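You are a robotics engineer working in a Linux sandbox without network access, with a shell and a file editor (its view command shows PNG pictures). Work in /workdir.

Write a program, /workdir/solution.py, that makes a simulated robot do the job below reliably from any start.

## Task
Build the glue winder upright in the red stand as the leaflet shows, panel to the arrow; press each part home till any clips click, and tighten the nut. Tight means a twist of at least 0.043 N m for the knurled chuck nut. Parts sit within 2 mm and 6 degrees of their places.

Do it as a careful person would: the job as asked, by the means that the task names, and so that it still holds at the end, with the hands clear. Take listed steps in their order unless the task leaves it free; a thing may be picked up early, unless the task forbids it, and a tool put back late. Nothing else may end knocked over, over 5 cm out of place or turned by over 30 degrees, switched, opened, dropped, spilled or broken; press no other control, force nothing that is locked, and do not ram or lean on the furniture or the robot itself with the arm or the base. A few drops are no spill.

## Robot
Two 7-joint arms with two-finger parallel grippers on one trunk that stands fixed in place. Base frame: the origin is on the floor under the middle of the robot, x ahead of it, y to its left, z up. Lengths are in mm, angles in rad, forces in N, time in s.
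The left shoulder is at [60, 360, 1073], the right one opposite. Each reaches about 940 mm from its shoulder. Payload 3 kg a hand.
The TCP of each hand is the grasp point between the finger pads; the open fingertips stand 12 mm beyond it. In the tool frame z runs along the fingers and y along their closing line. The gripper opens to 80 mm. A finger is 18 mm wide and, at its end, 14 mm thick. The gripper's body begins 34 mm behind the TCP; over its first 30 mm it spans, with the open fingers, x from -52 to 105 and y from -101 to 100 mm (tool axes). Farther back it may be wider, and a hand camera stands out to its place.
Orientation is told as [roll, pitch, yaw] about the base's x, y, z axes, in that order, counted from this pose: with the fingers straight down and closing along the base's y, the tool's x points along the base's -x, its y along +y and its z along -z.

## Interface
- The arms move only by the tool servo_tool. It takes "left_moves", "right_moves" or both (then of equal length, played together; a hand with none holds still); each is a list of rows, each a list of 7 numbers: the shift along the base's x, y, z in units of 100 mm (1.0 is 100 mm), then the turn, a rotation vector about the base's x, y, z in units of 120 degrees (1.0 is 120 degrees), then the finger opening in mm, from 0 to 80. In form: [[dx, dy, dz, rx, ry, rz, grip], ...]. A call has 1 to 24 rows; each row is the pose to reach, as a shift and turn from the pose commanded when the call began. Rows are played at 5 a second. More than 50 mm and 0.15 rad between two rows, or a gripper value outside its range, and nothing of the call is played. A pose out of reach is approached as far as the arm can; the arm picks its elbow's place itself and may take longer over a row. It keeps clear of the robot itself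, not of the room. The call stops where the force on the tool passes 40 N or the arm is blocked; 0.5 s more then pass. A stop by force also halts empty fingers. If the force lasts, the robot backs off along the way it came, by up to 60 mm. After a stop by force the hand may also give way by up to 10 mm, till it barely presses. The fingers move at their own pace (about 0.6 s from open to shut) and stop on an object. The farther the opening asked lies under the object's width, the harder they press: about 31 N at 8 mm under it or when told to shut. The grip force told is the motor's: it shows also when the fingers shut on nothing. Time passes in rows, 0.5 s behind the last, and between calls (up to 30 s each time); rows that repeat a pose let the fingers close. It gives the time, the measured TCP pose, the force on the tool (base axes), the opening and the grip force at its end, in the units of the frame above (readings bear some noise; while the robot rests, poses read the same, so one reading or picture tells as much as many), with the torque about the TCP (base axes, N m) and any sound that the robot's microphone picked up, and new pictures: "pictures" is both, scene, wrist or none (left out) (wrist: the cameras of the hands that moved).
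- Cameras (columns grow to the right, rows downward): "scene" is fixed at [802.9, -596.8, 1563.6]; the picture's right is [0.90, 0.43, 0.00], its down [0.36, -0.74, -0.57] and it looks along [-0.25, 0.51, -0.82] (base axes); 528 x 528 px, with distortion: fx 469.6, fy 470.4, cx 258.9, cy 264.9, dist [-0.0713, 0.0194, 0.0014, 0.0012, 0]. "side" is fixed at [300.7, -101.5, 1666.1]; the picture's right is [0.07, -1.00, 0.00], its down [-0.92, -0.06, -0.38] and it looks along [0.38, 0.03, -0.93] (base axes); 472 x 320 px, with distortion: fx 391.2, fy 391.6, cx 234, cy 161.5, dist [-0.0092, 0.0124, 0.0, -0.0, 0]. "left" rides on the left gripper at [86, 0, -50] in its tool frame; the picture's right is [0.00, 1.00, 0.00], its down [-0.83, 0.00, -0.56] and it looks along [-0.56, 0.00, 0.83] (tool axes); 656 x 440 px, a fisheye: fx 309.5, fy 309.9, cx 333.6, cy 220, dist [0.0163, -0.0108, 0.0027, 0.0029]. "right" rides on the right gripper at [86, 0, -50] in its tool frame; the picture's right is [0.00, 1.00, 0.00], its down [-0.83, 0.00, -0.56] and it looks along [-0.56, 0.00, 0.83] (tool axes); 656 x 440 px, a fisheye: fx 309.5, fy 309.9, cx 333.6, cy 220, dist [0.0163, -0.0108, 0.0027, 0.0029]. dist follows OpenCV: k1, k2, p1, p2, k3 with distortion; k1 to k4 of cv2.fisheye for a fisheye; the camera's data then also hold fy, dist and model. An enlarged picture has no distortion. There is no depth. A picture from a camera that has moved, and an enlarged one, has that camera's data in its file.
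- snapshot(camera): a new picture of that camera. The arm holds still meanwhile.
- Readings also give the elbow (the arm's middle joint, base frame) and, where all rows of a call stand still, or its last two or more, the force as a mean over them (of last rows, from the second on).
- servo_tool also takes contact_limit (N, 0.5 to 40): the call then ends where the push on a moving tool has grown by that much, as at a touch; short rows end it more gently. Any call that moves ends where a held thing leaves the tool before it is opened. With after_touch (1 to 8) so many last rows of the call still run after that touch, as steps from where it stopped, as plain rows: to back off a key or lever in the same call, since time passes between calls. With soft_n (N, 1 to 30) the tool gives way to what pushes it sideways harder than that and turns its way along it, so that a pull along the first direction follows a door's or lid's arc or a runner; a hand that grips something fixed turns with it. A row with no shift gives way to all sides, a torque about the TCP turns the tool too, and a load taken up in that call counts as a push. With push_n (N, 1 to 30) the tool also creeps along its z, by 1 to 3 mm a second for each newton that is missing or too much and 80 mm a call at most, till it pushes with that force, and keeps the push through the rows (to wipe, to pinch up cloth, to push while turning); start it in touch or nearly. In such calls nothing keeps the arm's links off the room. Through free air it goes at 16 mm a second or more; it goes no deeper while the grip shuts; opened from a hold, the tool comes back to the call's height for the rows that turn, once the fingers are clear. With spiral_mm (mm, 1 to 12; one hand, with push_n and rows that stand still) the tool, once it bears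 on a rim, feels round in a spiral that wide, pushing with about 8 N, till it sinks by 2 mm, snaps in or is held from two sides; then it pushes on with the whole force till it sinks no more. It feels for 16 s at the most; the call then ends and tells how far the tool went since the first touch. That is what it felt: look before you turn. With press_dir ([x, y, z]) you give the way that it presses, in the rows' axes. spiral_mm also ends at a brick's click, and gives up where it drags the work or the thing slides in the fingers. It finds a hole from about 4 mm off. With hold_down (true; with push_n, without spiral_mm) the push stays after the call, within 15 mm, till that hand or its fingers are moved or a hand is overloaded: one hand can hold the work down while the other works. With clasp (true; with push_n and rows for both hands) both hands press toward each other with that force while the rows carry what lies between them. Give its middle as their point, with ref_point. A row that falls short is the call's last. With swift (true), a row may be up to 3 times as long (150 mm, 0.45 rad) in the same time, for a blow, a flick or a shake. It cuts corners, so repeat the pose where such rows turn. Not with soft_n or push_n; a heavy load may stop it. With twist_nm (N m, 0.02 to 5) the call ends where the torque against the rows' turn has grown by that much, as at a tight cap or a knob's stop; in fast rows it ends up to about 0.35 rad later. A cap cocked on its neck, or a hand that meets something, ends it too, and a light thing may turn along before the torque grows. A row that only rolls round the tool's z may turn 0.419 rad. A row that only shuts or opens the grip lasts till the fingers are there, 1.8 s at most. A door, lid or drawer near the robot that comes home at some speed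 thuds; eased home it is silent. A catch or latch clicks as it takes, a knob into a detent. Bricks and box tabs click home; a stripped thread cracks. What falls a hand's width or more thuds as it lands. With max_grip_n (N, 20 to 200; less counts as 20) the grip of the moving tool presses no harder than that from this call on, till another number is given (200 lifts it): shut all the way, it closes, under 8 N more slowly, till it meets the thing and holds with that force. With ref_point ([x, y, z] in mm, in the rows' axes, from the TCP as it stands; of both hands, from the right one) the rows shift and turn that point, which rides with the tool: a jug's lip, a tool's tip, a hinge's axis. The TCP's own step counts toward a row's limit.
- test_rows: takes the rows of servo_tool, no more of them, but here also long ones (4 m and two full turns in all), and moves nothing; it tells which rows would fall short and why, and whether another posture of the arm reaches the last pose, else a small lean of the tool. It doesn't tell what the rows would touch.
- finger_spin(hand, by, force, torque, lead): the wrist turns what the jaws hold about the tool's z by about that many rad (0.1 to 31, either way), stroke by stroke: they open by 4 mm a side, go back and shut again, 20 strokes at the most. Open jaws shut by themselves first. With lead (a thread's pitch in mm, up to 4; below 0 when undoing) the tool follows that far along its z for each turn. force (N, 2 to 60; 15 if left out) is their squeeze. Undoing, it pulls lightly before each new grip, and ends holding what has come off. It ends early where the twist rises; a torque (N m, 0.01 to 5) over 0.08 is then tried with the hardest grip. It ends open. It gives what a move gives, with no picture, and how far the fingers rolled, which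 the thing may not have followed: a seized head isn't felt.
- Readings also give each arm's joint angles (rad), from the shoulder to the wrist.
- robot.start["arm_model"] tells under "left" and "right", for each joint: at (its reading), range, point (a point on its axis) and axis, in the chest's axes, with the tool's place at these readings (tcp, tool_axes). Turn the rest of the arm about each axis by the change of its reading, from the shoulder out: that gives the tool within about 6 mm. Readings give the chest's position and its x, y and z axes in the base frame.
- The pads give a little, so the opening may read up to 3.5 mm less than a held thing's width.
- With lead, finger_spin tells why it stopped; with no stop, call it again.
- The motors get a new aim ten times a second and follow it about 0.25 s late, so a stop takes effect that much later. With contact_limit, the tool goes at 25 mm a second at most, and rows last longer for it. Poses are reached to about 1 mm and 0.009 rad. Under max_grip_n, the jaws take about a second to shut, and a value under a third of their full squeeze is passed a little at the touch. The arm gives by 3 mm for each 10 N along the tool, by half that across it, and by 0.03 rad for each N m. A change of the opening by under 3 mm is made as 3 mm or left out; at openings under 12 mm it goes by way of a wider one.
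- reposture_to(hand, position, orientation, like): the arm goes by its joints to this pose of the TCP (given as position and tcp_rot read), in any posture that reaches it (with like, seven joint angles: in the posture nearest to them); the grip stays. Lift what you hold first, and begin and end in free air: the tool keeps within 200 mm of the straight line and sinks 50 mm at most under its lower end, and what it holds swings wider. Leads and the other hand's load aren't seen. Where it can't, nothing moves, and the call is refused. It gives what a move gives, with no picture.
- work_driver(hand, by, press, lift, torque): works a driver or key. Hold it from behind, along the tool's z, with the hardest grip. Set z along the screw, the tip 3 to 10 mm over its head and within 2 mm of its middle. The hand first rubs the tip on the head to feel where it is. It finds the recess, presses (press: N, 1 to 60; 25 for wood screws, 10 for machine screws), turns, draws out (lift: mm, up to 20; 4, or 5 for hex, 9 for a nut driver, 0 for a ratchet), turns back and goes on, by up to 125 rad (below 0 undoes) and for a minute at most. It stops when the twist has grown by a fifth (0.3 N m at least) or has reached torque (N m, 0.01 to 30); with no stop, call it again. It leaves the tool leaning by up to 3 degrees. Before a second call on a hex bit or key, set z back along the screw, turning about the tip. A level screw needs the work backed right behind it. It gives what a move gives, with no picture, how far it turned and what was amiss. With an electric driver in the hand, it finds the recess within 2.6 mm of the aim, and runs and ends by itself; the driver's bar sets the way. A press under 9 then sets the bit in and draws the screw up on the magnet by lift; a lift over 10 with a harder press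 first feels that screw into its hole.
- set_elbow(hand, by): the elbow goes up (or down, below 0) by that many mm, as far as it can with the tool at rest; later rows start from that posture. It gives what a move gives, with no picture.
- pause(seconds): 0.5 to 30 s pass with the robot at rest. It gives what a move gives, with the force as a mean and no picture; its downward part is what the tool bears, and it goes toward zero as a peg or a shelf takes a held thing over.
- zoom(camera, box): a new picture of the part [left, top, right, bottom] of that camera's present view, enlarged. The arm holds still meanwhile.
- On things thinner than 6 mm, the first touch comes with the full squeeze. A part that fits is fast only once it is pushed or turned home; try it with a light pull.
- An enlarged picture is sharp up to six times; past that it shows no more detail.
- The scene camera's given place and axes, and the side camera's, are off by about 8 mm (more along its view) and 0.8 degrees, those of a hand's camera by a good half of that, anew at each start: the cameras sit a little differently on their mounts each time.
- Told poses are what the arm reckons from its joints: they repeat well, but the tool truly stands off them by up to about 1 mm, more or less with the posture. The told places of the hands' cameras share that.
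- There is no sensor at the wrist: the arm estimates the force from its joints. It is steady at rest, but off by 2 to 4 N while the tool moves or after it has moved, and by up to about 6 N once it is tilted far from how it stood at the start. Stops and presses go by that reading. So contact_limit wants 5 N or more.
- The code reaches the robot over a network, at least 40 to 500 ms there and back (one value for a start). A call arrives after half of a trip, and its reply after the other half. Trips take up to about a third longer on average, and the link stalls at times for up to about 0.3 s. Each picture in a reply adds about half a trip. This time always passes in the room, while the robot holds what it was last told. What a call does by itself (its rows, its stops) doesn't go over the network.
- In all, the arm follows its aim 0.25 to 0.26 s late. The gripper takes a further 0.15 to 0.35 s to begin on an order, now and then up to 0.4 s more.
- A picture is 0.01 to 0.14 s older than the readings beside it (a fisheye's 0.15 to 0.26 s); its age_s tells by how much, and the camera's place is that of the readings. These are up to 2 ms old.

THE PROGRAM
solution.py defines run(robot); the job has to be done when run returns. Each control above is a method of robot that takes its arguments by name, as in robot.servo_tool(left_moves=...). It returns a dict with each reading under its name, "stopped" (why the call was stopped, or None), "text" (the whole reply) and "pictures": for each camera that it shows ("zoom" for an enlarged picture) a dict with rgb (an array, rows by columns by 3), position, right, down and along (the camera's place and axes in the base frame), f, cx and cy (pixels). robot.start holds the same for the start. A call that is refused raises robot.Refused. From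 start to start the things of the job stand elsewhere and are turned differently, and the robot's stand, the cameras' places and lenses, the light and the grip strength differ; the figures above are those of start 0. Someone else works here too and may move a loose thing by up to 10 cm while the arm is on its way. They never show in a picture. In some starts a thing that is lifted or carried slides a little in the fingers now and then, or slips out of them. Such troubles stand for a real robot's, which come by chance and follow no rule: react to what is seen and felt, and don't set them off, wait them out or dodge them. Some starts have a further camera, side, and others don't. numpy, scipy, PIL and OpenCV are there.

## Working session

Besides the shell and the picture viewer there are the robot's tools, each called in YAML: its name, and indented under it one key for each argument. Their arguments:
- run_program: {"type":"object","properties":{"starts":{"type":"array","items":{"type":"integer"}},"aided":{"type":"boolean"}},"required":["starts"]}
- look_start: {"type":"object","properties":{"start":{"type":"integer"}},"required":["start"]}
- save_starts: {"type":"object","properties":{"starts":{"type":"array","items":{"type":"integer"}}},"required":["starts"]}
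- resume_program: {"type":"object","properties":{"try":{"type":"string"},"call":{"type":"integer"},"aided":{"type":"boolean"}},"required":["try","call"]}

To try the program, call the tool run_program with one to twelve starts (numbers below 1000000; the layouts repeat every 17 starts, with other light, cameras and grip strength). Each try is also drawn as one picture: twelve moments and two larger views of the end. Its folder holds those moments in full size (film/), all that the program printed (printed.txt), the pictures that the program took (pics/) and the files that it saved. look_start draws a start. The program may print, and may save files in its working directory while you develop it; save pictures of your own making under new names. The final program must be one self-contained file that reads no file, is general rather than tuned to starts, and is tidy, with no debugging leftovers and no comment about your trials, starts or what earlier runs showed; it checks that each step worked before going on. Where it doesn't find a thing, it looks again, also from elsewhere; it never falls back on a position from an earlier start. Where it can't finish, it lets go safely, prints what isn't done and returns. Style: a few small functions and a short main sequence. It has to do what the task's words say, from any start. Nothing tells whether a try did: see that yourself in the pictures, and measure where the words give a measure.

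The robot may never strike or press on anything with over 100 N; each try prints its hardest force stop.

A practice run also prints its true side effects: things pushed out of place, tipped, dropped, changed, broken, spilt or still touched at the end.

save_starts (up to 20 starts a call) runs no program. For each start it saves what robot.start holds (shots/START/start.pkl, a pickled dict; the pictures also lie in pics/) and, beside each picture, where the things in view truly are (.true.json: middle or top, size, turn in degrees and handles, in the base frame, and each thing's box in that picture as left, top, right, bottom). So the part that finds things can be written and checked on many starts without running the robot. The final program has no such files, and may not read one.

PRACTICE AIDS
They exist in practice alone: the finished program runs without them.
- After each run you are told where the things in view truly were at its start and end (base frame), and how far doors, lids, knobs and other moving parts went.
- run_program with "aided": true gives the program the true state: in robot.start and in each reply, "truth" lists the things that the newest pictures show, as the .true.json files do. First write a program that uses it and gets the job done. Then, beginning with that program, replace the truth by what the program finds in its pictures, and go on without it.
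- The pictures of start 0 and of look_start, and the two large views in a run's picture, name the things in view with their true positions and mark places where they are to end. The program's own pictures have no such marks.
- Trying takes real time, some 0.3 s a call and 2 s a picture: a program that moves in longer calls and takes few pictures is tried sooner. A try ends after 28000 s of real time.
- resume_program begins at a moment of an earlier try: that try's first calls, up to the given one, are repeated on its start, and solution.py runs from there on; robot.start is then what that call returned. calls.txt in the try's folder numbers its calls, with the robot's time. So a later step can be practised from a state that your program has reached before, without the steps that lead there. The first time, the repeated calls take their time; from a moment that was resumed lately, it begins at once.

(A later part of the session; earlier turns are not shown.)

```bash
cd /workdir; cat src/c_parts.py src/d_vision.py src/d_wsearch.py
```

```text
UPRIGHT, UPSIDE_DOWN, ON_FRONT, ON_BACK, ON_SIDE = np.eye(4), turn(X, 180), turn(X, 90), turn(X, -90), turn(Y, 90)


@dataclass(eq=False)
class Part:
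    """What the leaflet tells of a part. Heights on it count from its bottom, those in the build from the stand's foot."""
    name: str
    colour: str  # by which it is sought
    seat: float  # the height of its bottom in the build
    gates: dict  # the parts that guide it on its way down, each with the height of its bottom when it gets there
    tips: tuple  # the heights on it at which the fingertips may end, the best first
    top: float  # the height up to which the pads can hold it
    sides: tuple = ()  # the turns of a hand that closes along its y at which it fits the fingers; none if it is round
    press: float = 8.0
    drop: float = 0.0  # how far over its seat it is let go, where the fingers can't follow it
    rests: tuple = (UPRIGHT,)  # how it is likely to lie
    mark: float = None  # the height up to which it catches the eye, if not all of it does

    @property
    def shape(self):
        return SHAPES[self.name]

    def width(self, side):
        """How wide it is between the pads of a hand that is turned by side."""
        corners = self.shape.triangles.reshape(-1, 3)
        return 2 * np.max(corners[corners[:, 2] > self.tips[0]] @ turn(Z, side)[:3, 1])

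    def stances(self, tumbled):
        """The rests and yaws in which to look for it: the likely ones, or all if it may have tumbled."""
        rests = (UPRIGHT, UPSIDE_DOWN, ON_FRONT, *((ON_BACK, ON_SIDE) if self.sides else ())) if tumbled else self.rests
        count = int(np.clip(self.shape.radius, 12, 30))
        return [(rest, 180 * i / count) for rest in rests
                for i in range(2 * count if abs(rest[2, 2]) < 0.5 else count if self.sides else 1)]


ACROSS_Y, EITHER_WAY = (0, 180), (0, 180, 90, 270)
PARTS = {part.name: part for part in [
    Part("tail piece", "black", 13.3, {"stand": 19.25}, (7.6,), 13.1, EITHER_WAY),
    Part("contact board", "blue", 20.4, {"tail piece": 26.4}, (1.2,), 2.3, ACROSS_Y, drop=5.1),
    Part("cell sleeve", "white", 22.7, {"tail piece": 26.4}, (12, 19, 5), 27.1, EITHER_WAY, rests=(ON_FRONT,)),
    Part("cell", "green", 23.5, {"cell sleeve": 49.8}, (27, 8), 32.3, rests=(UPRIGHT, ON_FRONT)),
    Part("control board", "green", 57.3, {"cell sleeve": 64.5}, (-2.5, 0), 2.45, ACROSS_Y),
    Part("motor mount", "orange", 59.8, {"cell sleeve": 64.5}, (2, 9), 13.9, EITHER_WAY),
    Part("motor", "steel", 64.8, {"motor mount": 73.7}, (10, 15), 20.4, EITHER_WAY),
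    Part("gearbox", "gold", 78.0, {"motor": 87.6}, (3, 14), 18.3, EITHER_WAY),
    Part("bearing", "blue", 96.5, {"gearbox": 121.4}, (0.6,), 5.2),
    Part("housing", "grey", 20.4, {"gearbox": 96.4, "motor mount": 73.7, "tail piece": 26.4}, (64, 40, 10), 90,
         EITHER_WAY, press=25, rests=(ON_FRONT, ON_BACK), mark=24),
    Part("nose piece", "black", 104.6, {"gearbox": 121.4, "housing": 110.4}, (6.3,), 10.4, EITHER_WAY, press=25),
    Part("chuck body", "gold", 116.0, {"gearbox": 121.4}, (0.8,), 10, press=15, rests=(ON_FRONT,)),
    Part("collet", "copper", 125.0, {"chuck body": 134.7}, (10.2,), 13.1),
    Part("rod", "steel", 126.0, {"collet": 138.2}, (66, 40), 94),
    Part("nut", "blue", 126.0, {"rod": 220.2, "chuck body": 134.7}, (3, 9), 15.6),
]}


# ---------------------------------------------------------------- seeing

SLANTS = 8


def colour_maps(rgb):
    """For each colour, how well each pixel agrees with it, from 0 to 1."""
    hue, saturation, brightness = cv2.split(cv2.cvtColor(np.clip(rgb / 255, 0, 1), cv2.COLOR_RGB2HSV))
    channels = ((hue + 30) % 360 - 30, 8), (saturation, 0.12), (brightness, 0.08)
    return [np.prod([np.clip(1 + np.minimum(values - low, high - values) / soft, 0, 1)
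                     for (values, soft), (low, high) in zip(channels, ranges)], axis=0) for ranges in COLOURS.values()]


def edge_maps(image):
    """For each slant, how clearly an edge of that slant passes by each pixel, from 0 to 1."""
    right, down = cv2.Sobel(image, -1, 1, 0) / 8, cv2.Sobel(image, -1, 0, 1) / 8
    slants = np.arange(SLANTS, dtype=np.float32) * np.pi / SLANTS
    slopes = np.array([np.linalg.norm(right * np.cos(a) + down * np.sin(a), axis=2) for a in slants])
    edges = np.maximum(slopes - 1.5 * np.roll(slopes, SLANTS // 2, axis=0) - 0.004, 0) / (slopes + 0.03)
    return [cv2.GaussianBlur(each, (0, 0), 0.8) for each in edges]


class View:
    """An enlarged picture, the camera's pose on what carries it, and the things that may stand in its way."""

    def __init__(self, picture, carrier, mount, screens=()):
        self.focal, self.centre = picture["f"], np.array([picture["cx"], picture["cy"]])
        self.carrier, self.mount, self.screens = carrier, Thing(None, mount), list(screens)
        self.image = cv2.GaussianBlur(np.log(picture["rgb"].astype(np.float32) + 25), (0, 0), 1.0)
        self.maps = {}

    @property
    def camera(self):
        return self.carrier @ self.mount.pose

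    @property
    def eye(self):
        return self.camera[:3, 3]

    def pixels(self, points):
        local = apply(inverse(self.camera), points)
        return local[..., :2] / np.maximum(local[..., 2:], 1) * self.focal + self.centre

    def point_at(self, pixel, height):
        ray = self.camera[:3, :3] @ np.r_[(pixel - self.centre) / self.focal, 1]
        return self.eye + ray * (height - self.eye[2]) / min(ray[2], -0.05)

    def scale(self, point):
        """Pixels per mm at this point."""
        return self.focal / max((point - self.eye) @ self.camera[:3, 2], 1)

    def shows(self, points, thing=None):
        """Which of these points (of the thing) lie in the picture with nothing in their way."""
        pixels = self.pixels(points)
        shown = np.all((pixels > 4) & (pixels < np.array(self.image.shape[1::-1]) - 5), axis=1)
        for screen in self.screens:
            if thing is None or screen.shape is not thing.shape:
                shown[shown] = ~screen.hides(self.eye, points[shown])
        return shown

    def edges(self, thing):
        """The numbers of the thing's edge points that show, and how much each counts."""
        chosen, weights = thing.shape.edges_from(apply(inverse(thing.pose), self.eye))
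        shown = self.shows(apply(thing.pose, thing.shape.points[chosen]), thing)
        return chosen[shown], weights[shown]

    def trace(self, thing, chosen):
        """These edge points in the room and in the picture, and the way across each edge in the picture."""
        points = apply(thing.pose, thing.shape.points[chosen])
        pixels = self.pixels(points)
        along = self.pixels(points + 0.01 * thing.shape.tangents[chosen] @ thing.pose[:3, :3].T) - pixels
        return points, pixels, unit(along[:, ::-1] * (1, -1))

    def nearest_edges(self, pixels, across, width):
        """How many pixels across from each place the picture has its best edge, and how sure that is (0 to 1)."""
        steps = np.arange(-int(3 * width) - 3, int(3 * width) + 4)
        lines = pixels[:, None] + steps[None, :, None] * across[:, None]
        beside = across[:, None, ::-1] * (2, -2)
        profile = sum(cv2.remap(self.image, (lines + k * beside).astype(np.float32), None, cv2.INTER_LINEAR,
                                borderMode=cv2.BORDER_REPLICATE) for k in (-1, 0, 1)) / 3
        slope = np.linalg.norm(profile[:, 2:] - profile[:, :-2], axis=2)
        before, here, after = slope[:, :-2], slope[:, 1:-1], slope[:, 2:]
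        offsets = steps[2:-2] + np.clip((before - after) / np.minimum(2 * (before - 2 * here + after), -1e-9), -0.5, 0.5)
        peaks = (here >= before) & (here > after) & (here > 0.02)
        sure = peaks * here / (here + 0.08) * np.exp(-(offsets / width) ** 2 / 2)
        return offsets[np.arange(len(pixels)), sure.argmax(axis=1)], sure.max(axis=1)

    def evidence(self, grain):
        """The edge and colour maps of the picture, shrunk by about this many pixels to one, and the exact factor."""
        shrink = min(1.0, 1.5 ** -np.round(np.log(grain) / np.log(1.5)))
        if shrink not in self.maps:
            small = cv2.resize(self.image, None, fx=shrink, fy=shrink, interpolation=cv2.INTER_AREA)
            self.maps[shrink] = (np.array(edge_maps(small) + colour_maps(np.exp(small) - 25)) * 255).astype(np.uint8)
        return self.maps[shrink], shrink

    def colour_dots(self, thing, chosen):
        """The pixels, maps and weights of those of these dots that show; each colour counts about the same."""
        points = apply(thing.pose, thing.shape.dots[chosen])
        shown = self.shows(points, thing)
        colours = thing.shape.dot_colours[chosen][shown]
        weights = 1 / (np.bincount(colours, minlength=1)[colours] + 3)
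        return self.pixels(points[shown]), SLANTS + colours, weights / max(weights.sum(), 1e-9)

    def colour_share(self, thing):
        """How well the picture has the thing's colours where they belong, from 0 to 1."""
        pixels, layers, weights = self.colour_dots(thing, thing.shape.dots_from(apply(inverse(thing.pose), self.eye)))
        if not len(pixels):
            return 0.0
        rgb = np.exp(self.image[tuple(np.round(pixels[:, ::-1]).astype(int).T)]) - 25
        return np.array(colour_maps(rgb[None]))[layers - SLANTS, 0, np.arange(len(rgb))] @ weights

    def match(self, thing, reach, grain=0.35):
        """How well the thing fits the picture at best when shifted by up to reach (mm), and that shift in pixels."""
        chosen, counts, dots = thing.shape.sketch_from(apply(inverse(thing.pose), self.eye))
        points, pixels, across = self.trace(thing, chosen)
        shown = self.shows(points, thing)
        if shown.sum() < 6:
            return 0.0, np.zeros(2)
        slants = np.round(np.arctan2(across[:, 1], across[:, 0]) / np.pi * SLANTS).astype(int) % SLANTS
        dot_pixels, dot_layers, dot_weights = self.colour_dots(thing, dots)
        scale = self.scale(thing.middle)
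        maps, shrink = self.evidence(grain * scale)
        span = int(reach * scale * shrink) + 1
        cells = np.round((np.r_[pixels[shown], dot_pixels] + 0.5) * shrink - 0.5).astype(int)[:, ::-1]
        low, high = cells.min(axis=0) - span, cells.max(axis=0) + span + 1
        piece = np.pad(maps[:, max(low[0], 0):high[0], max(low[1], 0):high[1]],
                       [(0, 0), *np.maximum(np.c_[-low, high - maps.shape[1:]], 0)])
        windows = np.lib.stride_tricks.sliding_window_view(piece, (2 * span + 1, 2 * span + 1), axis=(1, 2))
        windows = windows[(np.r_[slants[shown], dot_layers], *(cells - low - span).T)]
        edges = np.einsum("n,nij->ij", (counts[shown] / counts[shown].sum()).astype(np.float32), windows[:shown.sum()])
        colours = np.einsum("n,nij->ij", dot_weights.astype(np.float32), windows[shown.sum():])
        scores = edges / 255 * (0.3 + 0.7 * colours / 255) * np.sqrt(counts[shown].sum() / counts.sum())
        best = np.unravel_index(scores.argmax(), scores.shape)
        return scores[best], (np.array(best[::-1]) - span) / shrink


def slack(frame, shifts, degrees):
    """How far a pose may be off, along and about the axes of a frame."""
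    return frame, np.r_[np.broadcast_to(shifts, 3), np.radians(np.broadcast_to(degrees, 3))]


def levers(frame, points, ways):
    """How far points move along these ways for each shift and turn of the frame."""
    return np.c_[ways @ frame[:3, :3], np.cross(points - frame[:3, 3], ways) @ frame[:3, :3]]


def fit(sights, loose, reaches=(), widths=(0.5, 0.4, 0.3, 0.2, 0.15, 0.1, 0.1)):
    """Moves the loose things and camera mounts till the edges of each (view, thing) lie on those of the picture.

    First each thing is matched as a whole within the reaches, then edge by edge within the widths.
    Gives for each sight the share of its edges that was found, or nan where it hardly shows."""
    columns = {item: slice(6 * i, 6 * i + 6) for i, item in enumerate(loose)}
    stiffness = np.concatenate([spread for _, spread in loose.values()]) ** -2.0
    moved = np.zeros(len(stiffness))
    for round_, width in enumerate((*reaches, *widths), -len(reaches)):
        if round_ in (-len(reaches), 0, 4):
            edges = [view.edges(thing) for view, thing in sights]
        normal, pull, shares = np.diag(stiffness), -stiffness * moved, np.full(len(sights), np.nan)
        for i, ((view, thing), (chosen, weights)) in enumerate(zip(sights, edges)):
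            if len(chosen) < 6:
                continue
            points, pixels, across = view.trace(thing, chosen)
            scale = view.scale(points.mean(axis=0))
            if round_ < 0:
                score, offset = view.match(thing, width, max(0.35, width / 25))
                reach, offsets, sure = 1.5 * scale, across @ offset, np.full(len(chosen), score ** 2)
            else:
                reach = max(width * scale, 0.7)
                offsets, sure = view.nearest_edges(pixels, across, reach)
            ways = np.c_[across, -np.sum(across * (pixels - view.centre), axis=1) / view.focal] @ view.camera[:3, :3].T
            slopes = np.zeros((len(chosen), len(moved)))
            if thing in loose:
                slopes[:, columns[thing]] = levers(loose[thing][0], points, ways)
            if view.mount in loose:
                slopes[:, columns[view.mount]] = -levers(view.carrier @ loose[view.mount][0], points, ways)
            weighted = slopes.T * sure * weights * (scale / (2 * reach)) ** 2
            normal, pull = normal + weighted @ slopes, pull + weighted @ offsets / scale
            shares[i] = sure @ weights / weights.sum()
        step = np.linalg.solve(normal, pull)
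        moved += step
        for item, (frame, _) in loose.items():
            item.pose = frame @ nudge(step[columns[item]]) @ inverse(frame) @ item.pose
    return shares


# ---------------------------------------------------------------- finding things

def resting(shape, rest, yaw, at):
    """The shape with its weight over the point and its lowest spot at that height."""
    dots = apply(turn(Z, yaw) @ rest, shape.dots)
    return Thing(shape, shift(*(at - np.r_[dots[:, :2].mean(axis=0), dots[:, 2].min()])) @ turn(Z, yaw) @ rest)


def turned(thing, degrees):
    """The thing, turned about the vertical through its middle."""
    return Thing(thing.shape, pose(thing.middle) @ turn(Z, degrees) @ pose(-thing.middle) @ thing.pose)


def likely_places(view, size, colour, height):
    """Points at this height where the picture has the colour and edges that run in more than one direction."""
    scale = view.scale(view.point_at(np.array(view.image.shape[1::-1]) / 2, height))
    maps, shrink = view.evidence(0.7 * scale)
    blurred = np.array([cv2.GaussianBlur(np.float32(each) / 255, (0, 0), size * scale * shrink)
                        for each in (*maps[:SLANTS], maps[SLANTS + list(COLOURS).index(colour)])])
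    heat = np.minimum(blurred[:SLANTS // 2], blurred[SLANTS // 2:SLANTS]).mean(axis=0) * np.minimum(blurred[-1] * 8, 1)
    peaks = np.argwhere((heat == cv2.dilate(heat, np.ones((9, 9)))) & (heat > 0.006))
    places = np.reshape([view.point_at((peak[::-1] + 0.5) / shrink, height)
                         for peak in peaks[np.argsort(-heat[tuple(peaks.T)])]], (-1, 3))
    return places[view.shows(places)]


def best_match(view, things, reach, grain):
    """That of the things which fits the view best when shifted level by up to reach, so shifted, with its score."""
    (score, offset), thing = max(((view.match(thing, reach, grain), thing) for thing in things), key=lambda pair: pair[0][0])
    place = view.point_at(view.pixels(thing.middle) + offset, thing.middle[2])
    return score, Thing(thing.shape, pose(place - thing.middle) @ thing.pose)


def confirm(thing, views, play=(3, 3, 8), lean=6):
    """Fits the thing to all views that show it, the first one first, and tells how well it shows in them."""
    def loose():
        return {thing: slack(pose(thing.middle), play, (lean, lean, 6))}

    fit([(views[0], thing)], loose(), widths=(1.2, 0.8, 0.6, 0.4))
    views = [view for view in views if view.shows(thing.dots[::5], thing).mean() > 0.6]
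    if not views:
        return 0.0
    cameras = {view.mount: slack(view.mount.pose, 0.5, 0.05) for view in views}
    shares = fit([(view, thing) for view in views], {**loose(), **cameras}, (np.max(play), 2))
    for mount, (was, _) in cameras.items():
        mount.pose = was
    return np.mean(np.nan_to_num(shares) * [view.colour_share(thing) for view in views]) * (1 if len(views) > 1 else 0.8)


def search(views, shape, colour, stances, height, allowed=lambda point: True, effort=1, mark=None):
    """The likeliest poses of the shape in these views, for some (rest, yaw), each with its score and the best first.

    The mark is the height up to which it catches the eye, if not all of it does."""
    things, matches, found = [resting(shape, rest, yaw, height * Z) for rest, yaw in stances], [], []
    striking = shape.dots if mark is None else shape.dots[shape.dots[:, 2] < mark]
    spots = [apply(thing.pose, striking.mean(axis=0)) for thing in things]
    size = np.linalg.norm(apply(things[-1].pose, striking)[:, :2].std(axis=0))
    for view in views:
        places = filter(allowed, likely_places(view, np.clip(size / 2, 3, 9), colour, height))
        for place in itertools.islice(places, effort * max(3, 20 // len(stances))):
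            there = [Thing(shape, pose(view.point_at(view.pixels(place), spot[2]) - spot) @ thing.pose)
                     for spot, thing in zip(spots, things)]
            matches.append((*best_match(view, there, 4 + size, max(size / 20, 0.6)), view))
    for score, thing, view in sorted(matches, key=lambda match: -match[0])[:6 * effort]:
        if score > 0.15 and not any(good > 0.45 and np.linalg.norm(thing.middle - other.middle) < 12 for good, other in found):
            found.append((confirm(thing, [view] + [other for other in views if other is not view]), thing))
    return sorted(found, key=lambda pair: -pair[0])
```

```bash
cd /workdir; cat src/e_arm.py src/f_room.py
```

```text
# ---------------------------------------------------------------- the arms

DOWNWARD = pose(rot=np.diag([-1.0, 1.0, -1.0]))


def swing_and_roll(tool):
    """A tool's orientation as a roll about the vertical, then a swing (a rotation vector) away from straight down."""
    swing = unit(np.cross(-Z, tool[:3, 2])) * np.arccos(np.clip(-tool[2, 2], -1, 1))
    return np.r_[swing, heading(Rotation.from_rotvec(-swing).apply(-tool[:3, 0]))]


def path(start, goal, height=None, whole_turns=0, speed=45.0):
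    """Poses a row apart, eased at both ends: straight, or up to a height, across and down."""
    first, last = np.r_[start[:3, 3], swing_and_roll(start)], np.r_[goal[:3, 3], swing_and_roll(goal)]
    last[6] = first[6] + (last[6] - first[6] + 180) % 360 - 180 + 360 * whole_turns
    corners = np.array([first, first, last, last])
    if height is not None:
        corners[1:3, 2] = np.maximum(corners[1:3, 2], height)
    legs = np.diff(corners, axis=0)
    turns = np.hypot(np.linalg.norm(legs[:, 3:6], axis=1), np.radians(legs[:, 6]))
    times = np.r_[0, np.cumsum(np.maximum(np.linalg.norm(legs[:, :3], axis=1) / speed, turns / 0.125) + 1e-6)]
    count = int(np.ceil(times[-1] + (1.0 if times[-1] > 0.4 else 0)))
    steps = np.minimum(np.minimum(np.arange(count) + 1, count - np.arange(count)) / 2, 1)
    rows = np.array([np.interp(np.cumsum(steps) / steps.sum() * times[-1], times, column) for column in corners.T]).T
    return [nudge(row[:6]) @ turn(Z, row[6]) @ DOWNWARD for row in rows]


class Chain:
    """The joints of one arm."""

    def __init__(self, start, side):
        model, chest = start["arm_model"][side], pose(start["chest position"], np.transpose(start["chest axes"]))
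        self.zero, (low, high) = np.array(model["at"]), np.transpose(model["range"])
        self.low, self.high = low + (0.1, 0.1, 0.1, 0.6, 0.1, 0.1, 0.12), high - 0.12
        self.points, self.axes = apply(chest, model["point"]), unit(model["axis"]) @ chest[:3, :3].T
        self.tool = chest @ pose(model["tcp"], np.transpose(model["tool_axes"]))

    def forward(self, joints):
        """The tool's pose, and a point and the axis of each joint."""
        link, points, axes = np.eye(4), [], []
        turns = Rotation.from_rotvec(self.axes * (joints - self.zero)[:, None]).as_matrix()
        for point, axis, rot in zip(self.points, self.axes, turns):
            points.append(apply(link, point))
            axes.append(link[:3, :3] @ axis)
            link = link @ pose(point - rot @ point, rot)
        return link @ self.tool, np.array(points), np.array(axes)

    def solve(self, goal, joints, tries=12):
        """Joint angles near these that reach the goal with some room to spare, or None."""
        for _ in range(tries):
            tool, points, axes = self.forward(joints)
            error = np.r_[(goal[:3, 3] - tool[:3, 3]) / 300, rotvec(tool, goal)]
            if np.abs(error).max() < 0.004:
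                return joints
            slopes = np.r_[np.cross(axes, tool[:3, 3] - points).T / 300, axes.T]
            ease = np.clip(np.minimum(joints - self.low, self.high - joints) / 0.5, 0.2, 1) ** 2
            step = ease * (slopes.T @ np.linalg.solve(slopes * ease @ slopes.T + 1e-3 * np.eye(6), error))
            joints = np.clip(joints + step * min(1, 0.5 / np.abs(step).max()), self.low, self.high)
        return None

    def reach(self, goal):
        """Joint angles that reach the goal with the elbow up, or None."""
        if np.linalg.norm(apply(goal, -207 * Z) - self.points[0]) > 810:
            return None
        facing, middle = np.radians(heading(goal[:3, 3] - self.points[0])), (self.low[6] + self.high[6]) / 2
        roll = (facing + np.radians(swing_and_roll(goal)[3]) - middle + np.pi) % (2 * np.pi) - np.pi + middle
        return self.solve(goal, np.clip([facing, 0.6, 0, 1.9, 0, 0.65, roll], self.low, self.high), tries=25)

    def balls(self, joints, with_hand=False):
        """Middles and radii of balls that cover the arm from the shoulder to the flange, or to the fingers."""
        tool, points, axes = self.forward(joints)
        shoulder, elbow, wrist = points[[0, 3, 4]]
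        ends = [(0, 0, -215), (0, 0, -150), (0, -55, -65), (0, 55, -65), (70, 0, -70), (0, 0, -20)][:6 if with_hand else 2]
        middles = np.array([*np.linspace(shoulder, elbow, 3), *np.linspace(elbow, wrist, 5)[1:4], wrist + 60 * axes[5],
                            wrist - 60 * axes[5], *apply(tool, ends)])
        return middles, np.array([90, 90, 90, 75, 75, 80, 62, 62, 62, 58, 58, 58, 50, 55][:len(middles)])


class Arm:
    """One arm with its gripper and its hand camera."""

    def __init__(self, robot, side):
        self.robot, self.side, self.chain = robot, side, Chain(robot.start, side)
        self.lens = robot.start["pictures"][side]
        self.read(robot.start)
        self.grip, self.load = 80.0, None
        axes = np.transpose([self.lens[key] for key in ("right", "down", "along")])
        self.mount = inverse(self.tool) @ pose(self.lens["position"], Rotation.from_matrix(axes).as_matrix())
        self.home = pose(self.chain.points[0] + (300, 90 * np.sign(self.chain.points[0, 1]), -20)) @ DOWNWARD

    def read(self, reply):
        at, rot, self.width, force, joints = (reply[f"{self.side}_{key}"] for key in (
            "position", "tcp_rot", "gripper_width", "contact_force", "joint angles"))
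        self.tool = pose(at, Rotation.from_euler("xyz", rot).as_matrix()) @ DOWNWARD
        self.force, self.joints, self.reply = np.array(force), np.array(joints), reply

    def play(self, poses, grip=None, rest=0, **options):
        """Goes through the poses, one a row, and rests for some rows. Gives the reason if it was stopped."""
        self.grip = self.grip if grip is None else float(np.clip(grip, 0, 80))
        poses, start = [*poses, *poses[-1:] * rest], self.tool
        while poses:
            count = len(poses) if len(poses) <= 22 else 18
            rows = [[*((p[:3, 3] - start[:3, 3]) / 100).tolist(), *(rotvec(start, p) / np.radians(120)).tolist(), self.grip]
                    for p in poses[:count]]
            self.read(self.robot.servo_tool(**{f"{self.side}_moves": rows}, **options))
            if self.reply["stopped"]:
                return self.reply["stopped"]
            start, poses = poses[count - 1], poses[count:]
        return None

    def set_grip(self, opening, rest=1, **options):
        return self.play([self.tool], opening, rest, **options)

    def effort(self, tool):
        """A cost that is low for poses near the shoulder with the camera on the robot's side."""
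        out = tool[:3, 3] - self.chain.points[0]
        return np.linalg.norm(out) / 500 + 0.2 * tool[:3, 0] @ unit(out)

    def fingers(self):
        return [Thing(FINGER, self.tool @ turn(Z, side) @ shift(y=self.width / 2)) for side in (0, 180)]

    def zoom(self, point, radius):
        """An enlarged picture of a ball round a point."""
        x, y, z = apply(inverse(self.tool @ self.mount), point)
        slant, lens = np.arctan2(np.hypot(x, y), z), self.lens
        slant *= 1 + sum(k * slant ** (2 * i + 2) for i, k in enumerate(lens["dist"]))
        middle = np.array([lens["cx"], lens["cy"]]) + lens["f"] * slant * unit([x, y])
        size = np.array(lens["rgb"].shape[1::-1])
        half = np.clip(lens["f"] * np.arctan(radius / np.linalg.norm([x, y, z])), 30, size.min() / 2 - 1)
        middle = np.clip(middle, half, size - half - 1)
        box = np.round(np.r_[middle - half, middle + half]).astype(int).tolist()
        return self.robot.zoom(camera=self.side, box=box)["pictures"]["zoom"]


# ---------------------------------------------------------------- moving about

TABLE_HEIGHT = 740.0  # a first guess, till the stand is found


def finger_boxes(narrowest, widest):
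    """Boxes round the fingers between two openings, in the tool's axes."""
    boxes = np.array([[(-8.7, 0, -5), (8.7, 14.2, 10.3)], [(-6, 0, 10), (6, 14.2, 12.4)], [(-10.5, 8, -36), (10.5, 27, -5)]])
    boxes += np.array([[0, narrowest / 2, 0], [0, widest / 2, 0]])
    return np.r_[boxes, np.sort(boxes * (1, -1, 1), axis=1)]


def hand_boxes(opening, load=None):
    """Boxes round the fingers, the hand and what it holds, in the tool's axes."""
    held = [] if load is None else [[(each.min(axis=0), each.max(axis=0)) for each in np.array_split(
        load.dots[np.argsort(load.shape.dots[:, 2])], 4)]]
    return np.concatenate([finger_boxes(0, opening), HAND, *held])


def gap(boxes, tool, points):
    """The least gap between boxes on the tool and these points."""
    local = apply(inverse(tool), points[np.abs(points - tool[:3, 3]).max(axis=1) < 190])
    return np.maximum(boxes[:, :1] - local, local - boxes[:, 1:]).max(axis=2).min(initial=100)


def lowest(boxes, tool):
    return tool[2, 3] + np.minimum(boxes[:, 0] * tool[2, :3], boxes[:, 1] * tool[2, :3]).sum(axis=1).min()


class Room:
    """The two arms and what is known of their surroundings."""

    def __init__(self, robot):
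        self.arms = [Arm(robot, side) for side in ("left", "right")]
        self.things, self.built, self.misses, self.table = {}, ["stand"], {}, TABLE_HEIGHT

    def other(self, arm):
        return self.arms[arm is self.arms[0]]

    def nearest_arm(self, point):
        return min(self.arms, key=lambda arm: np.linalg.norm(arm.chain.points[0] - point))

    def loose(self):
        return [name for name in self.things if name in PARTS and name not in self.built]

    def screens(self):
        return [thing for name, thing in self.things.items() if name not in (*POSTS, "bolts")]

    def dots(self, without=()):
        return np.concatenate([np.zeros((0, 3))] + [t.dots for name, t in self.things.items() if name not in without])

    def floor(self, points, margin=0.0):
        """The height of the table or the board under each point, the boards taken wider by the margin."""
        boards = [np.abs(apply(inverse(self.things[name].pose), points)[..., :2]) < BOARD.high[:2] + margin for name in POSTS]
        return self.table + BOARD.high[2] * np.any(np.all(boards, axis=-1), axis=0)

    def on_table(self, point):
        x, y, _ = apply(inverse(self.things["stand"].pose), point)
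        return -315 < x < 400 and -240 < y < 220

    def has_place_for(self, part, thing):
        """Whether a part may be there: on the table, not in another thing and not where it was looked for in vain."""
        others = cKDTree(self.dots(without=POSTS))
        return (self.on_table(thing.middle) and -12 < thing.dots[:, 2].min() - self.table < 25
                and np.mean(others.query(thing.dots)[0] < 2) < 0.15
                and all(np.linalg.norm(thing.middle - miss) > 6 for miss in self.misses.get(part.name, ())))

    def links_clear(self, arm, joints, dots):
        """Whether the arm's links keep off the table and the things."""
        middles, radii = arm.chain.balls(joints)
        low = middles[:, 2] - radii < dots[:, 2].max(initial=self.table) + 15
        return (np.all(middles[:, 2] - radii > self.table + 15)
                and np.all(np.linalg.norm(middles[low, None] - dots[::3], axis=2) > radii[low, None] + 10))

    def arms_clear(self, arm, joints):
        """Whether the arm keeps off the other one."""
        other = self.other(arm)
        (mine, my_radii), (theirs, their_radii) = arm.chain.balls(joints, True), other.chain.balls(other.joints, True)
        return np.all(np.linalg.norm(mine[:, None] - theirs, axis=2) > my_radii[:, None] + their_radii + 20)

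    def follow(self, arm, poses, dots):
        """Whether the arm can go through these poses."""
        joints = arm.joints
        for tool in poses:
            joints = arm.chain.solve(tool, joints)
            if joints is None or not (self.links_clear(arm, joints, dots) and self.arms_clear(arm, joints)):
                return False
        return True

    def route(self, arm, goal, opening):
        """The lowest clear way to the goal, or None."""
        def room_at(tool):
            return min(gap(boxes, tool, dots), lowest(boxes, tool) - self.table - 4)

        start, boxes, dots = arm.tool, hand_boxes(opening, arm.load), self.dots()
        wanted = min(12, room_at(start) - 0.5, room_at(goal) - 0.5)
        roll = (swing_and_roll(goal)[3] - swing_and_roll(start)[3] + 180) % 360 - 180
        top = max(start[2, 3], goal[2, 3])
        for whole_turns in (0, -int(np.sign(roll))):
            if abs(arm.joints[6] + np.radians(roll + 360 * whole_turns) - (arm.chain.low[6] + arm.chain.high[6]) / 2) > 4.4:
                continue
            for height in (None, top, top + 40, top + 90, top + 160):
                if all(room_at(tool) >= wanted for tool in path(start, goal, height, whole_turns, speed=12)):
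                    poses = path(start, goal, height, whole_turns)
                    if self.follow(arm, poses, dots):
                        return poses
                    if height is not None:
                        break
        return None

    def try_move(self, arm, goal, grip=None, rest=2):
        """Moves the arm to the goal if there is a clear way, and tells whether there was one."""
        way = self.route(arm, goal, max(arm.width, arm.grip if grip is None else grip))
        if way is not None and arm.play(way, grip, rest):
            raise Trouble(f"the {arm.side} arm was stopped on its way: {arm.reply['stopped']}")
        return way is not None

    def move(self, arm, goal, grip=None, rest=2):
        """Moves the arm to the goal, if need be with the other arm out of the way and by way of home."""
        if self.try_move(arm, goal, grip, rest):
            return
        self.park(self.other(arm))
        if not (self.try_move(arm, goal, grip, rest) or self.park(arm) and self.try_move(arm, goal, grip, rest)):
            raise Trouble(f"the {arm.side} arm finds no clear way")

    def park(self, arm):
        return distance(arm.tool, arm.home) < 20 or self.try_move(arm, arm.home, rest=0)

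    def hands(self):
        return [thing for arm in self.arms for thing in (*arm.fingers(), Thing(PALM, arm.tool))]

    def look(self, arm, point, radius, screens=()):
        return View(arm.zoom(point, radius), arm.tool, arm.mount, [*self.hands(), *screens])

    def go_to_see(self, arm, point, stations):
        """Brings the arm's camera to the first (azimuth, elevation, distance) from the point that it can reach."""
        boxes, dots = hand_boxes(80), self.dots()
        for azimuth, elevation, away in stations:
            tool = pose(point) @ turn(Z, azimuth) @ turn(Y, -max(35 - elevation, 0)) @ DOWNWARD
            tool[:3, 3] += apply(turn(Z, azimuth) @ turn(Y, elevation), -away * X) - tool[:3, :3] @ arm.mount[:3, 3]
            if gap(boxes, tool, dots) > 20 and lowest(boxes, tool) > self.table + 30:
                joints = arm.chain.reach(tool)
                if joints is not None and self.arms_clear(arm, joints) and self.try_move(arm, tool, 80):
                    return True
        return False
```

```bash
cd /workdir; cat src/h_survey.py src/i_plan.py; cat dev/harness.py dev/mk.sh dev/lib.py dev/plan1.py dev/e3.py
```

```text
# ---------------------------------------------------------------- getting to know the table

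def view_from_above(room, arm, point, radius, away=330):
    """A picture of a place on the table from the arm's side, or None if the arm can't get there."""
    facing = heading(point - arm.chain.points[0])
    stations = [(facing + aside, elevation, away + more)
                for more in (0, 90, 220) for elevation in (62, 52, 72, 40) for aside in (0, 30, -30)]
    return room.look(arm, point, radius) if room.go_to_see(arm, point, stations) else None


def find_stand(room):
    """Finds the stand in wide views of the table and checks it from nearer. Gives the wide views."""
    for ahead, aside in ((600, 170), (520, 330), (720, 60)):
        views = [view_from_above(room, arm, np.array([ahead, side * aside, room.table]), 450, away=480)
                 for arm, side in zip(room.arms, (1, -1))]
        views = [view for view in views if view]
        for _, stand in search(views, STAND, "red", [(UPRIGHT, yaw) for yaw in range(0, 90, 10)], room.table)[:3]:
            view = view_from_above(room, room.nearest_arm(stand.middle), stand.middle, 90)
            if not view:
                continue
            quarters = [best_match(view, [turned(stand, quarter + a) for a in (-6, -3, 0, 3, 6)], 30, 0.8)[1]
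                        for quarter in (0, 90, 180, 270)]
            score, stand = max(((confirm(each, [view], lean=0.1), each) for each in quarters), key=lambda pair: pair[0])
            if score > 0.25:
                room.things.update({"stand": stand, "leaflet": Thing(LEAFLET, stand.pose @ shift(y=160)),
                                    "next kit": Thing(NEXT_KIT, stand.pose)})
                return views
    raise Trouble("the red stand is nowhere to be seen")


def calibrate(room, arm):
    """Finds how the camera truly sits on the hand, from pictures of the fingers, and then the stand by that camera."""
    stand, fingers, sights = room.things["stand"], [], []
    facing = heading(stand.middle - arm.chain.points[0])
    for opening, asides in zip((70, 50, 30), ((0, 15, -15), (70, 55, 40, 25, 10), (-70, -55, -40, -25, -10))):
        if room.go_to_see(arm, stand.middle, [(facing + aside, elevation, away) for away, elevation in (
                (260, 55), (380, 45), (550, 40)) for aside in asides]):
            sights.append((room.look(arm, stand.middle, 65), stand))
        arm.set_grip(opening, rest=3)
        view = View(arm.zoom(arm.tool[:3, 3], opening / 2 + 32), np.eye(4), arm.mount, [Thing(PALM, np.eye(4))])
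        fingers += [(view, Thing(FINGER, inverse(arm.tool) @ finger.pose)) for finger in arm.fingers()]
    mount = Thing(None, arm.mount)
    for view, _ in fingers + sights:
        view.mount = mount
    if np.nanmean(fit(fingers, {mount: slack(mount.pose, 4, 0.6)}, (7, 3, 1.5))) < 0.3:
        raise Trouble(f"the {arm.side} camera doesn't show its fingers where they should be")
    arm.mount = mount.pose
    fit(sights, {stand: slack(stand.pose, 20, (0.1, 0.1, 3))}, (25, 4, 2))


def find_fixtures(room, overviews, views):
    """Finds the leaflet and the two boards, each near its place round the stand."""
    stand = room.things["stand"].pose
    room.table = stand[2, 3]
    room.things.update({"bolts": Thing(BOLTS, stand), "next kit": Thing(NEXT_KIT, stand)})
    for name, shape, at in (("leaflet", LEAFLET, (-10, 195)), ("left board", BOARD, (-150, -15)), ("right board", BOARD, (155, -25))):
        guesses = [Thing(shape, stand @ shift(*at) @ turn(Z, yaw)) for yaw in np.arange(-15, 15.1, 1.5)]
        found = [best_match(view, guesses, 90, 2.5)[1] for view in overviews]
        scores = [np.nanmean(np.r_[0, fit([(view, thing) for view in overviews + views], {thing: slack(
            thing.pose, (10, 10, 0.1), (0.01, 0.01, 2))}, widths=(6, 5, 4, 3, 2, 1.5, 1))]) for thing in found]
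        thing = found[np.argmax(scores)]
        room.things[name] = thing if shape is LEAFLET else Thing(POSTS[name], thing.pose)


def second_look(room, shape, thing):
    """Whether a close view from another side bears out that the thing is there, and has this shape."""
    arm, seen = room.nearest_arm(thing.middle), Thing(shape, thing.pose)
    facing = heading(thing.middle - arm.chain.points[0])
    if not room.go_to_see(arm, thing.middle, [(facing + aside, elevation, away) for away, elevation in (
            (230, 55), (330, 50), (450, 45)) for aside in (40, -40, 20, -20, 0)]):
        return False
    view = room.look(arm, thing.middle, shape.radius + 25, room.screens())
    _, seen = best_match(view, [turned(seen, yaw) for yaw in (0, -5, 5)], 12, 0.5)
    score = confirm(seen, [view], play=(3, 3, 1))
    thing.pose = seen.pose
    return score > 0.27


def identify(room, parts, views, tumbled=False):
    """Notes those of the parts that the views show, the surest first and no two in one place."""
    def sought(part):
        return ROD_IN_HOLDER if part.name == "rod" and not tumbled else part.shape

    for effort in (1, 3):
        for view in views:
            view.screens += [thing for thing in room.screens() if thing not in view.screens]
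        found = [(score, part, Thing(part.shape, thing.pose)) for part in parts if part.name not in room.things
                 for score, thing in search(views, sought(part), part.colour, part.stances(tumbled), room.table + 4,
                                            room.on_table, effort, part.mark)]
        for score, part, thing in sorted(found, key=lambda each: -each[0]):
            if score > 0.26 / effort ** 0.4 and part.name not in room.things and room.has_place_for(part, thing):
                if score > 0.45 or second_look(room, sought(part), thing):
                    room.things[part.name] = thing


def scan(room, places, away=330):
    """Views of these places (in the stand's axes), each by the arm nearest to it."""
    points, views = apply(room.things["stand"].pose, places), []
    for arm in room.arms:
        mine = [point for point in points if room.nearest_arm(point) is arm]
        if mine:
            room.park(room.other(arm))
        views += [view_from_above(room, arm, point, 0.41 * away, away) for point in mine]
    return [view for view in views if view]


TILES = [(x, y, 0) for i, x in enumerate((-240, -80, 80, 240)) for y in (-150, -10, 130)[::(-1) ** i]]


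def survey(room):
    overviews = find_stand(room)
    for arm in sorted(room.arms, key=lambda arm: arm is room.nearest_arm(room.things["stand"].middle)):
        room.park(room.other(arm))
        calibrate(room, arm)
    for view, arm in zip(overviews, room.arms):
        view.mount.pose = arm.mount
    views = scan(room, TILES)
    find_fixtures(room, overviews, views)
    identify(room, PARTS.values(), views)


# ---------------------------------------------------------------- choosing grasps

TILTS = sorted({*range(-165, 181, 15), -50, -40, 40, 50})
HAND_CORNERS = np.array([corner for box in HAND for corner in itertools.product(*box.T)])


def nearest_rest(at):
    return max((UPRIGHT, UPSIDE_DOWN, ON_FRONT, ON_BACK, ON_SIDE, inverse(ON_SIDE)), key=lambda rest: rest[2, :3] @ at[2, :3])


class Grasp:
    """A way to hold a part: the hand is turned by side about the part's axis and tilted about its closing line."""

    def __init__(self, part, side, tilt, tips):
        self.part, self.side, self.tilt, self.width = part, side, tilt, part.width(side)
        self.opening, self.stretch = max(self.width + 7, 14), np.arange(max(tips, 0), part.top, 0.1)[:, None] * Z
        self.boxes = finger_boxes(self.width, self.opening)
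        self.tips = np.concatenate([PAD + y * Y for y in np.unique(self.boxes[[0, 3], :, 1])])
        tool = turn(Z, side) @ turn(Y, tilt) @ DOWNWARD @ shift(x=4 * np.sin(np.radians(tilt)), z=-7.5)
        self.pose = shift(z=tips - apply(tool, PAD)[:, 2].min()) @ tool
        self.cost = 0.6 * part.tips.index(tips) + 0.2 * (side in part.sides[2:])

    def firm(self, load):
        """Whether the pads cover enough of the part's axis when it has this pose in the tool."""
        x, _, z = np.abs(apply(load, self.stretch) - 4 * Z).T
        return np.sum((x < 7.5) & (z < 8.6) & (0.78 * x + z < 13)) >= min(0.6 * len(x), 40)

    def on(self, room, at, lean):
        """The tool's pose on the part at a pose, clear of the floor, and the part's pose in the tool then; or None.

        With a lean the hand is turned to one side, and the part follows as the fingers close."""
        tool = at @ self.pose
        if abs(tool[2, 1]) > 0.35 or tool[2, 2] > -0.4:
            return None
        middle = pose(apply(tool, 7.5 * Z))
        leaning = middle @ turn(unit(np.cross(tool[:3, 1], Z)), lean) @ inverse(middle)
        tips = apply(leaning @ tool, self.tips)
        tool = shift(z=max(0.0, 0.8 - np.min(tips[:, 2] - room.floor(tips, 1.5)))) @ leaning @ tool
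        load = inverse(tool) @ leaning @ at
        load[1, 3] = 0
        return (tool, load) if self.firm(load) else None


@dataclass(eq=False)
class Move:
    """One grasp that takes a part to a goal, with what it costs and the loose parts that are in its way."""
    arm: Arm
    grasp: Grasp
    lean: float
    tool: np.ndarray
    load: np.ndarray
    cost: float
    blockers: list
    goal: np.ndarray = None


class Planner:
    """Finds ways to move one part among the other things."""

    def __init__(self, room, part):
        self.room, self.part = room, part
        self.grasps = [Grasp(part, *each) for each in itertools.product(part.sides or range(0, 360, 30), TILTS, part.tips)]
        self.loose = {name: room.things[name].dots for name in room.loose() if name != part.name}
        self.build = room.dots(without=set(room.things) - set(room.built))
        self.fixed = room.dots(without=[*room.loose(), *room.built])
        self.everything, self.holds, self.reached = room.dots(without=[part.name]), {}, {}

    def judge(self, grasp, tool):
        """What it costs to have the hand there, and the loose parts in its way; None if it can't be there."""
        corners = apply(tool, HAND_CORNERS)
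        headroom = np.min(corners[:, 2] - self.room.floor(corners, 15))
        if (headroom < 4 or gap(HAND, tool, self.fixed) < 6 or gap(HAND, tool, self.build) < 5
                or gap(grasp.boxes, tool, self.build) < 0.1 or gap(grasp.boxes, tool, self.fixed) < 0.4):
            return None
        gaps = {name: min(gap(grasp.boxes, tool, dots), gap(HAND, tool, dots) - 2)
                for name, dots in self.loose.items() if np.abs(dots[0] - tool[:3, 3]).max() < 220}
        blockers = [name for name in gaps if gaps[name] < 2]
        tight = min([10, headroom, *[each for each in gaps.values() if each >= 2]])
        return 1.5 * np.arccos(np.clip(-tool[2, 2], -1, 1)) + 3 / tight + 6 * len(blockers), blockers

    def reaches(self, arm, tool, rise):
        """Whether the arm gets there, and that much higher too."""
        key = arm.side, rise, tool.round(1).tobytes()
        if key not in self.reached:
            joints = arm.chain.reach(tool)
            self.reached[key] = (joints is not None and self.room.links_clear(arm, joints, self.everything)
                                 and arm.chain.solve(shift(z=rise) @ tool, joints) is not None)
        return self.reached[key]

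    def holds_at(self, at, leans):
        """The ways to take hold of the part at a pose, the cheapest first."""
        key, dots = (at.tobytes(), leans), apply(at, self.part.shape.dots)
        if key not in self.holds:
            holds = []
            for grasp, lean in itertools.product(self.grasps, leans):
                tool, load = grasp.on(self.room, at, lean) or (None, None)
                verdict = tool is not None and gap(HAND, tool, dots) > 4 and self.judge(grasp, tool)
                holds += [Move(arm, grasp, lean, tool, load, grasp.cost + verdict[0] + arm.effort(tool) + 5 * abs(tool[2, 1]),
                               verdict[1]) for arm in self.room.arms if verdict]
            self.holds[key] = sorted(holds, key=lambda hold: hold.cost)
        return self.holds[key]

    def moves(self, at, goals, leans=(0,), rise=30):
        """For each hold of the part at a pose, the best way to one of the goals."""
        for hold in self.holds_at(at, leans):
            options = []
            for goal in goals:
                tool = goal @ inverse(hold.load)
                tips = apply(tool, hold.grasp.tips)
                verdict = (tool[2, 2] < -0.4 and np.all(tips[:, 2] > self.room.floor(tips) + 0.3)
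                           and self.reaches(hold.arm, hold.tool, 50) and self.judge(hold.grasp, tool))
                if verdict:
                    options.append(replace(hold, goal=goal, cost=hold.cost + verdict[0] + hold.arm.effort(tool),
                                           blockers=hold.blockers + verdict[1]))
            yield from itertools.islice((move for move in sorted(options, key=lambda move: move.cost)
                                         if self.reaches(hold.arm, move.goal @ inverse(hold.load), rise)), 1)

    def best_move(self, at, goals, leans=(0,), rise=30):
        return min(itertools.islice(self.moves(at, goals, leans, rise), 6), key=lambda move: move.cost, default=None)

    def seats(self):
        """The poses in the build that are right for the part."""
        spins = (0,) if self.part.name == "housing" else (0, 180) if self.part.sides else range(0, 360, 30)
        return [self.room.things["stand"].pose @ shift(z=self.part.seat + self.part.drop) @ turn(Z, spin) for spin in spins]

    def free_spots(self, away_from=()):
        """A few level places on the mat and the boards with much room round them, near the robot and off these points."""
        grid = apply(self.room.things["stand"].pose, list(itertools.product(range(-230, 231, 10), range(-170, 101, 10), [0])))
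        crowd = np.r_[self.everything[self.everything[:, 2] < self.room.table + 100], np.reshape(away_from, (-1, 3))]
        space, size = cKDTree(crowd[:, :2]).query(grid[:, :2])[0], np.linalg.norm(self.part.shape.high[:2]) + 3
        near = np.min([np.linalg.norm(grid - arm.chain.points[0], axis=1) for arm in self.room.arms], axis=0)
        good = (space > self.part.shape.radius + 8) & (self.room.floor(grid, size) == self.room.floor(grid, -size))
        spots = []
        for spot in grid[good][np.argsort((np.abs(near - 620) / 6 - np.minimum(space, 80))[good])]:
            if len(spots) < 5 and all(np.linalg.norm(spot - other) > 60 for other in spots):
                spots.append(np.r_[spot[:2], self.room.floor(spot)])
        return spots

    def stopovers(self, rests, away_from=()):
        """Poses at free spots in which the part lies flat, in lists by rest and spot."""
        for rest, spot in itertools.product(rests, self.free_spots(away_from)):
            things = [resting(self.part.shape, rest, yaw, spot) for yaw in range(0, 360, 30)]
            yield [thing.pose for thing in things
                   if np.all(self.room.floor(thing.dots, 3) == spot[2]) and np.all(self.room.floor(thing.dots, -3) == spot[2])]

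    def toward_seat(self, at, stops, leans=(0,)):
        """The first move of a way into the build on which the part is put down so many times, or None."""
        if not stops:
            return self.best_move(at, self.seats(), leans, max(self.part.gates.values()) - self.part.seat + 15)
        for goals in self.stopovers([UPRIGHT] + [rest for rest in [nearest_rest(at)] if rest is not UPRIGHT]):
            moves = [move for move in (self.best_move(at, [goal], leans) for goal in goals) if move]
            for move in sorted(moves, key=lambda move: move.cost):
                if self.toward_seat(move.goal, stops - 1):
                    return move
        return None

    def next_move(self):
        """The next move toward the seat, by the way with the fewest stops; and whether it ends in the build."""
        at = self.room.things[self.part.name].pose
        for stops, leans in ((0, (0,)), (1, (0,)), (0, LEANS), (1, LEANS), (2, (0,)), (2, LEANS)):
            move = self.toward_seat(at, stops, leans)
            if move:
                return move, not stops
        raise Trouble(f"there is no way to bring the {self.part.name} to its place")


LEANS = (-8, 8, -16, 16)


import pickle, time, os, sys
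np.set_printoptions(precision=2, suppress=True, linewidth=170)
def truth(o):
    t=o.get('truth'); t=t['things'] if isinstance(t,dict) else t
    return {x['name']:x for x in t or []}
_vi=View.__init__
def _init(s,picture,*a,**k): _vi(s,picture,*a,**k); s.rgb=picture['rgb']
View.__init__=_init
def pack(v): return dict(pic=dict(rgb=v.rgb,f=v.focal,cx=v.centre[0],cy=v.centre[1]),carrier=v.carrier,mount=v.mount.pose)
def unpack(d): return View(d['pic'],d['carrier'],d['mount'])
def draw(view,things,scale=1):
    im=view.rgb.copy()
    if scale!=1: im=cv2.resize(im,None,fx=scale,fy=scale,interpolation=cv2.INTER_CUBIC)
    for t,col in zip(things,itertools.cycle([(255,0,255),(255,255,0),(0,255,255)])):
        ids,w=view.edges(t); u=(view.pixels(apply(t.pose,t.shape.points[ids]))+.5)*scale-.5
        for p in u: cv2.circle(im,(int(p[0]*16),int(p[1]*16)),14,col,-1,cv2.LINE_AA,4)
    return np.ascontiguousarray(im[::-1,::-1] if view.camera[2,1]>0 else im)
def sheet(ims,out,cols=3,size=560,labels=None):
    ims=[cv2.resize(i,(size,size),interpolation=cv2.INTER_AREA) for i in ims]
    for i,l in zip(ims,labels or []): cv2.putText(i,str(l),(4,16),0,.5,(255,255,0),1,cv2.LINE_AA)
    while len(ims)%cols: ims.append(np.zeros_like(ims[0]))
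    cv2.imwrite(out,np.vstack([np.hstack(ims[i:i+cols]) for i in range(0,len(ims),cols)])[...,::-1])
def six(p): return np.r_[p[:3,3],np.degrees(Rotation.from_matrix(p[:3,:3]).as_rotvec())]
LONG={'tail piece':'tail piece','blue contact board':'contact board','round cell':'cell','green control board':'control board','drive motor':'motor','gearbox':'gearbox','ball bearing':'bearing','winding rod':'rod','cell sleeve':'cell sleeve','motor mount':'motor mount','tool housing':'housing','nose piece':'nose piece','chuck body':'chuck body','knurled chuck nut':'nut','collet':'collet'}
ALLSH={**SHAPES,**POSTS,'stand':STAND,'bolts':BOLTS,'leaflet':LEAFLET,'next kit':NEXT_KIT}
def freeze(room): return dict(things={n:t.pose.copy() for n,t in room.things.items()},built=list(room.built),table=room.table,misses=dict(room.misses),arms=[(a.mount,a.grip,None if a.load is None else ([n for n in SHAPES if SHAPES[n] is a.load.shape][0],a.load.pose)) for a in room.arms])
def thaw(room,f):
    room.things={n:Thing(ALLSH[n],p.copy()) for n,p in f['things'].items()}; room.built=list(f['built']); room.table=f['table']; room.misses=dict(f['misses'])
    for a,(m,g,l) in zip(room.arms,f['arms']): a.mount,a.grip,a.load=m,g,l and Thing(SHAPES[l[0]],l[1])
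#!/bin/bash
cd /workdir; cat src/[a-x]_*.py dev/harness.py "$@" > /workdir/solution.py
import glob
for f in sorted(glob.glob('/workdir/src/[a-x]_*.py'))+['/workdir/dev/harness.py']: exec(compile(open(f).read(),f,'exec'))
import os; os.environ['OPENBLAS_NUM_THREADS']='1'
exec(open('/workdir/dev/lib.py').read()); cv2.setNumThreads(1)
import types
res=pickle.load(open('dev/cal1.pkl','rb'))
def load(k):
    c=f'dev/room{k}.pkl'; f=f'runs/010_start{k}/survey.pkl'
    if not os.path.exists(c):
        o=pickle.load(open(f,'rb')); S=res[f,'right'][1]
        def mk(s,d):
            v=unpack(d); v.mount.pose=res[f,s][0]; v.screens=[Thing(FINGER,v.carrier@turn(Z,a)@shift(y=40)) for a in(0,180)]+[Thing(PALM,v.carrier)]; return v
        room=Room(types.SimpleNamespace(start=o['start'])); room.things['stand']=Thing(STAND,S)
        find_fixtures(room,[mk(s,d) for s,d in o['wide'][1::2]],[mk(s,d) for s,c_,d in o['tiles']])
        T={LONG.get(n,n):t for n,t in o['truth'].items()}
        for n,p in PARTS.items():
            t=T[n]; th=Thing(p.shape,pose(t['centre'])@turn(Z,t['yaw'])@turn(X,t['tilt'])@pose(-p.shape.middle))
            if n in('chuck body',) or n=='cell' and t['tilt']>45:
                vs=[mk(s,d) for s,c_,d in o['tiles']]; th=search(vs,p.shape,p.colour,p.stances(False),744,lambda q:np.linalg.norm(q-t['centre'])<25)[0][1]
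            if abs(t['tilt'])<2 or abs(t['tilt']-90)<2 or n=='chuck body':
                low=th.dots[:,2].min(); fl=room.floor(th.dots).max() if n=='chuck body' else room.floor(th.middle)
                if abs(low-fl)<3.5: th.pose[2,3]+=fl-low
            room.things[n]=th
        pickle.dump((o['start'],freeze(room)),open(c,'wb'))
    st,fr=pickle.load(open(c,'rb')); room=Room(types.SimpleNamespace(start=st)); thaw(room,fr); return room
if __name__=='__main__':
  for k in sys.argv[1:]:
    room=load(k); line=''; t00=time.time(); S=room.things['stand'].pose
    for n,p in PARTS.items():
        t0=time.time(); line+=' | '+n[:5]
        for _ in range(4):
            try: m,last=Planner(room,p).next_move(); stops=not last
            except Trouble: line+=' !!NONE'; break
            if m.grasp.tilt or stops or m.blockers: line+=' %s%d/%d'%(m.arm.side[0],m.grasp.side,m.grasp.tilt)+(' L%d'%m.lean if m.lean else '')+(' B%s'%m.blockers if m.blockers else '')+('>up' if stops and m.goal[2,2]>.9 else '>lay' if stops else '')
            room.things[n].pose=m.goal
            if not stops: break
        room.things[n].pose=S@shift(z=p.seat); room.built.append(n)
        if time.time()-t0>5: line+=' (%.0fs)'%(time.time()-t0)
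    print(k,line,'%.0fs'%(time.time()-t00),flush=True)
def run(robot):
    room=Room(robot); L,R=room.arms; out=[]
    print(np.array(robot.start['arm_model']['right']['range']).T, R.chain.points, R.chain.axes)
    room.move(R,pose((430,-60,1060))@DOWNWARD,40)
    for az,el,away in((-90,0,420),(-90,20,400),(-50,10,380)):
        c=apply(R.tool,(30,0,-70))
        if not room.go_to_see(L,c,[(az,el,away)]): print('no',az); continue
        v=room.look(L,c,130); out.append((pack(v),R.tool,R.width))
    pickle.dump(out,open('hand.pkl','wb'))
```

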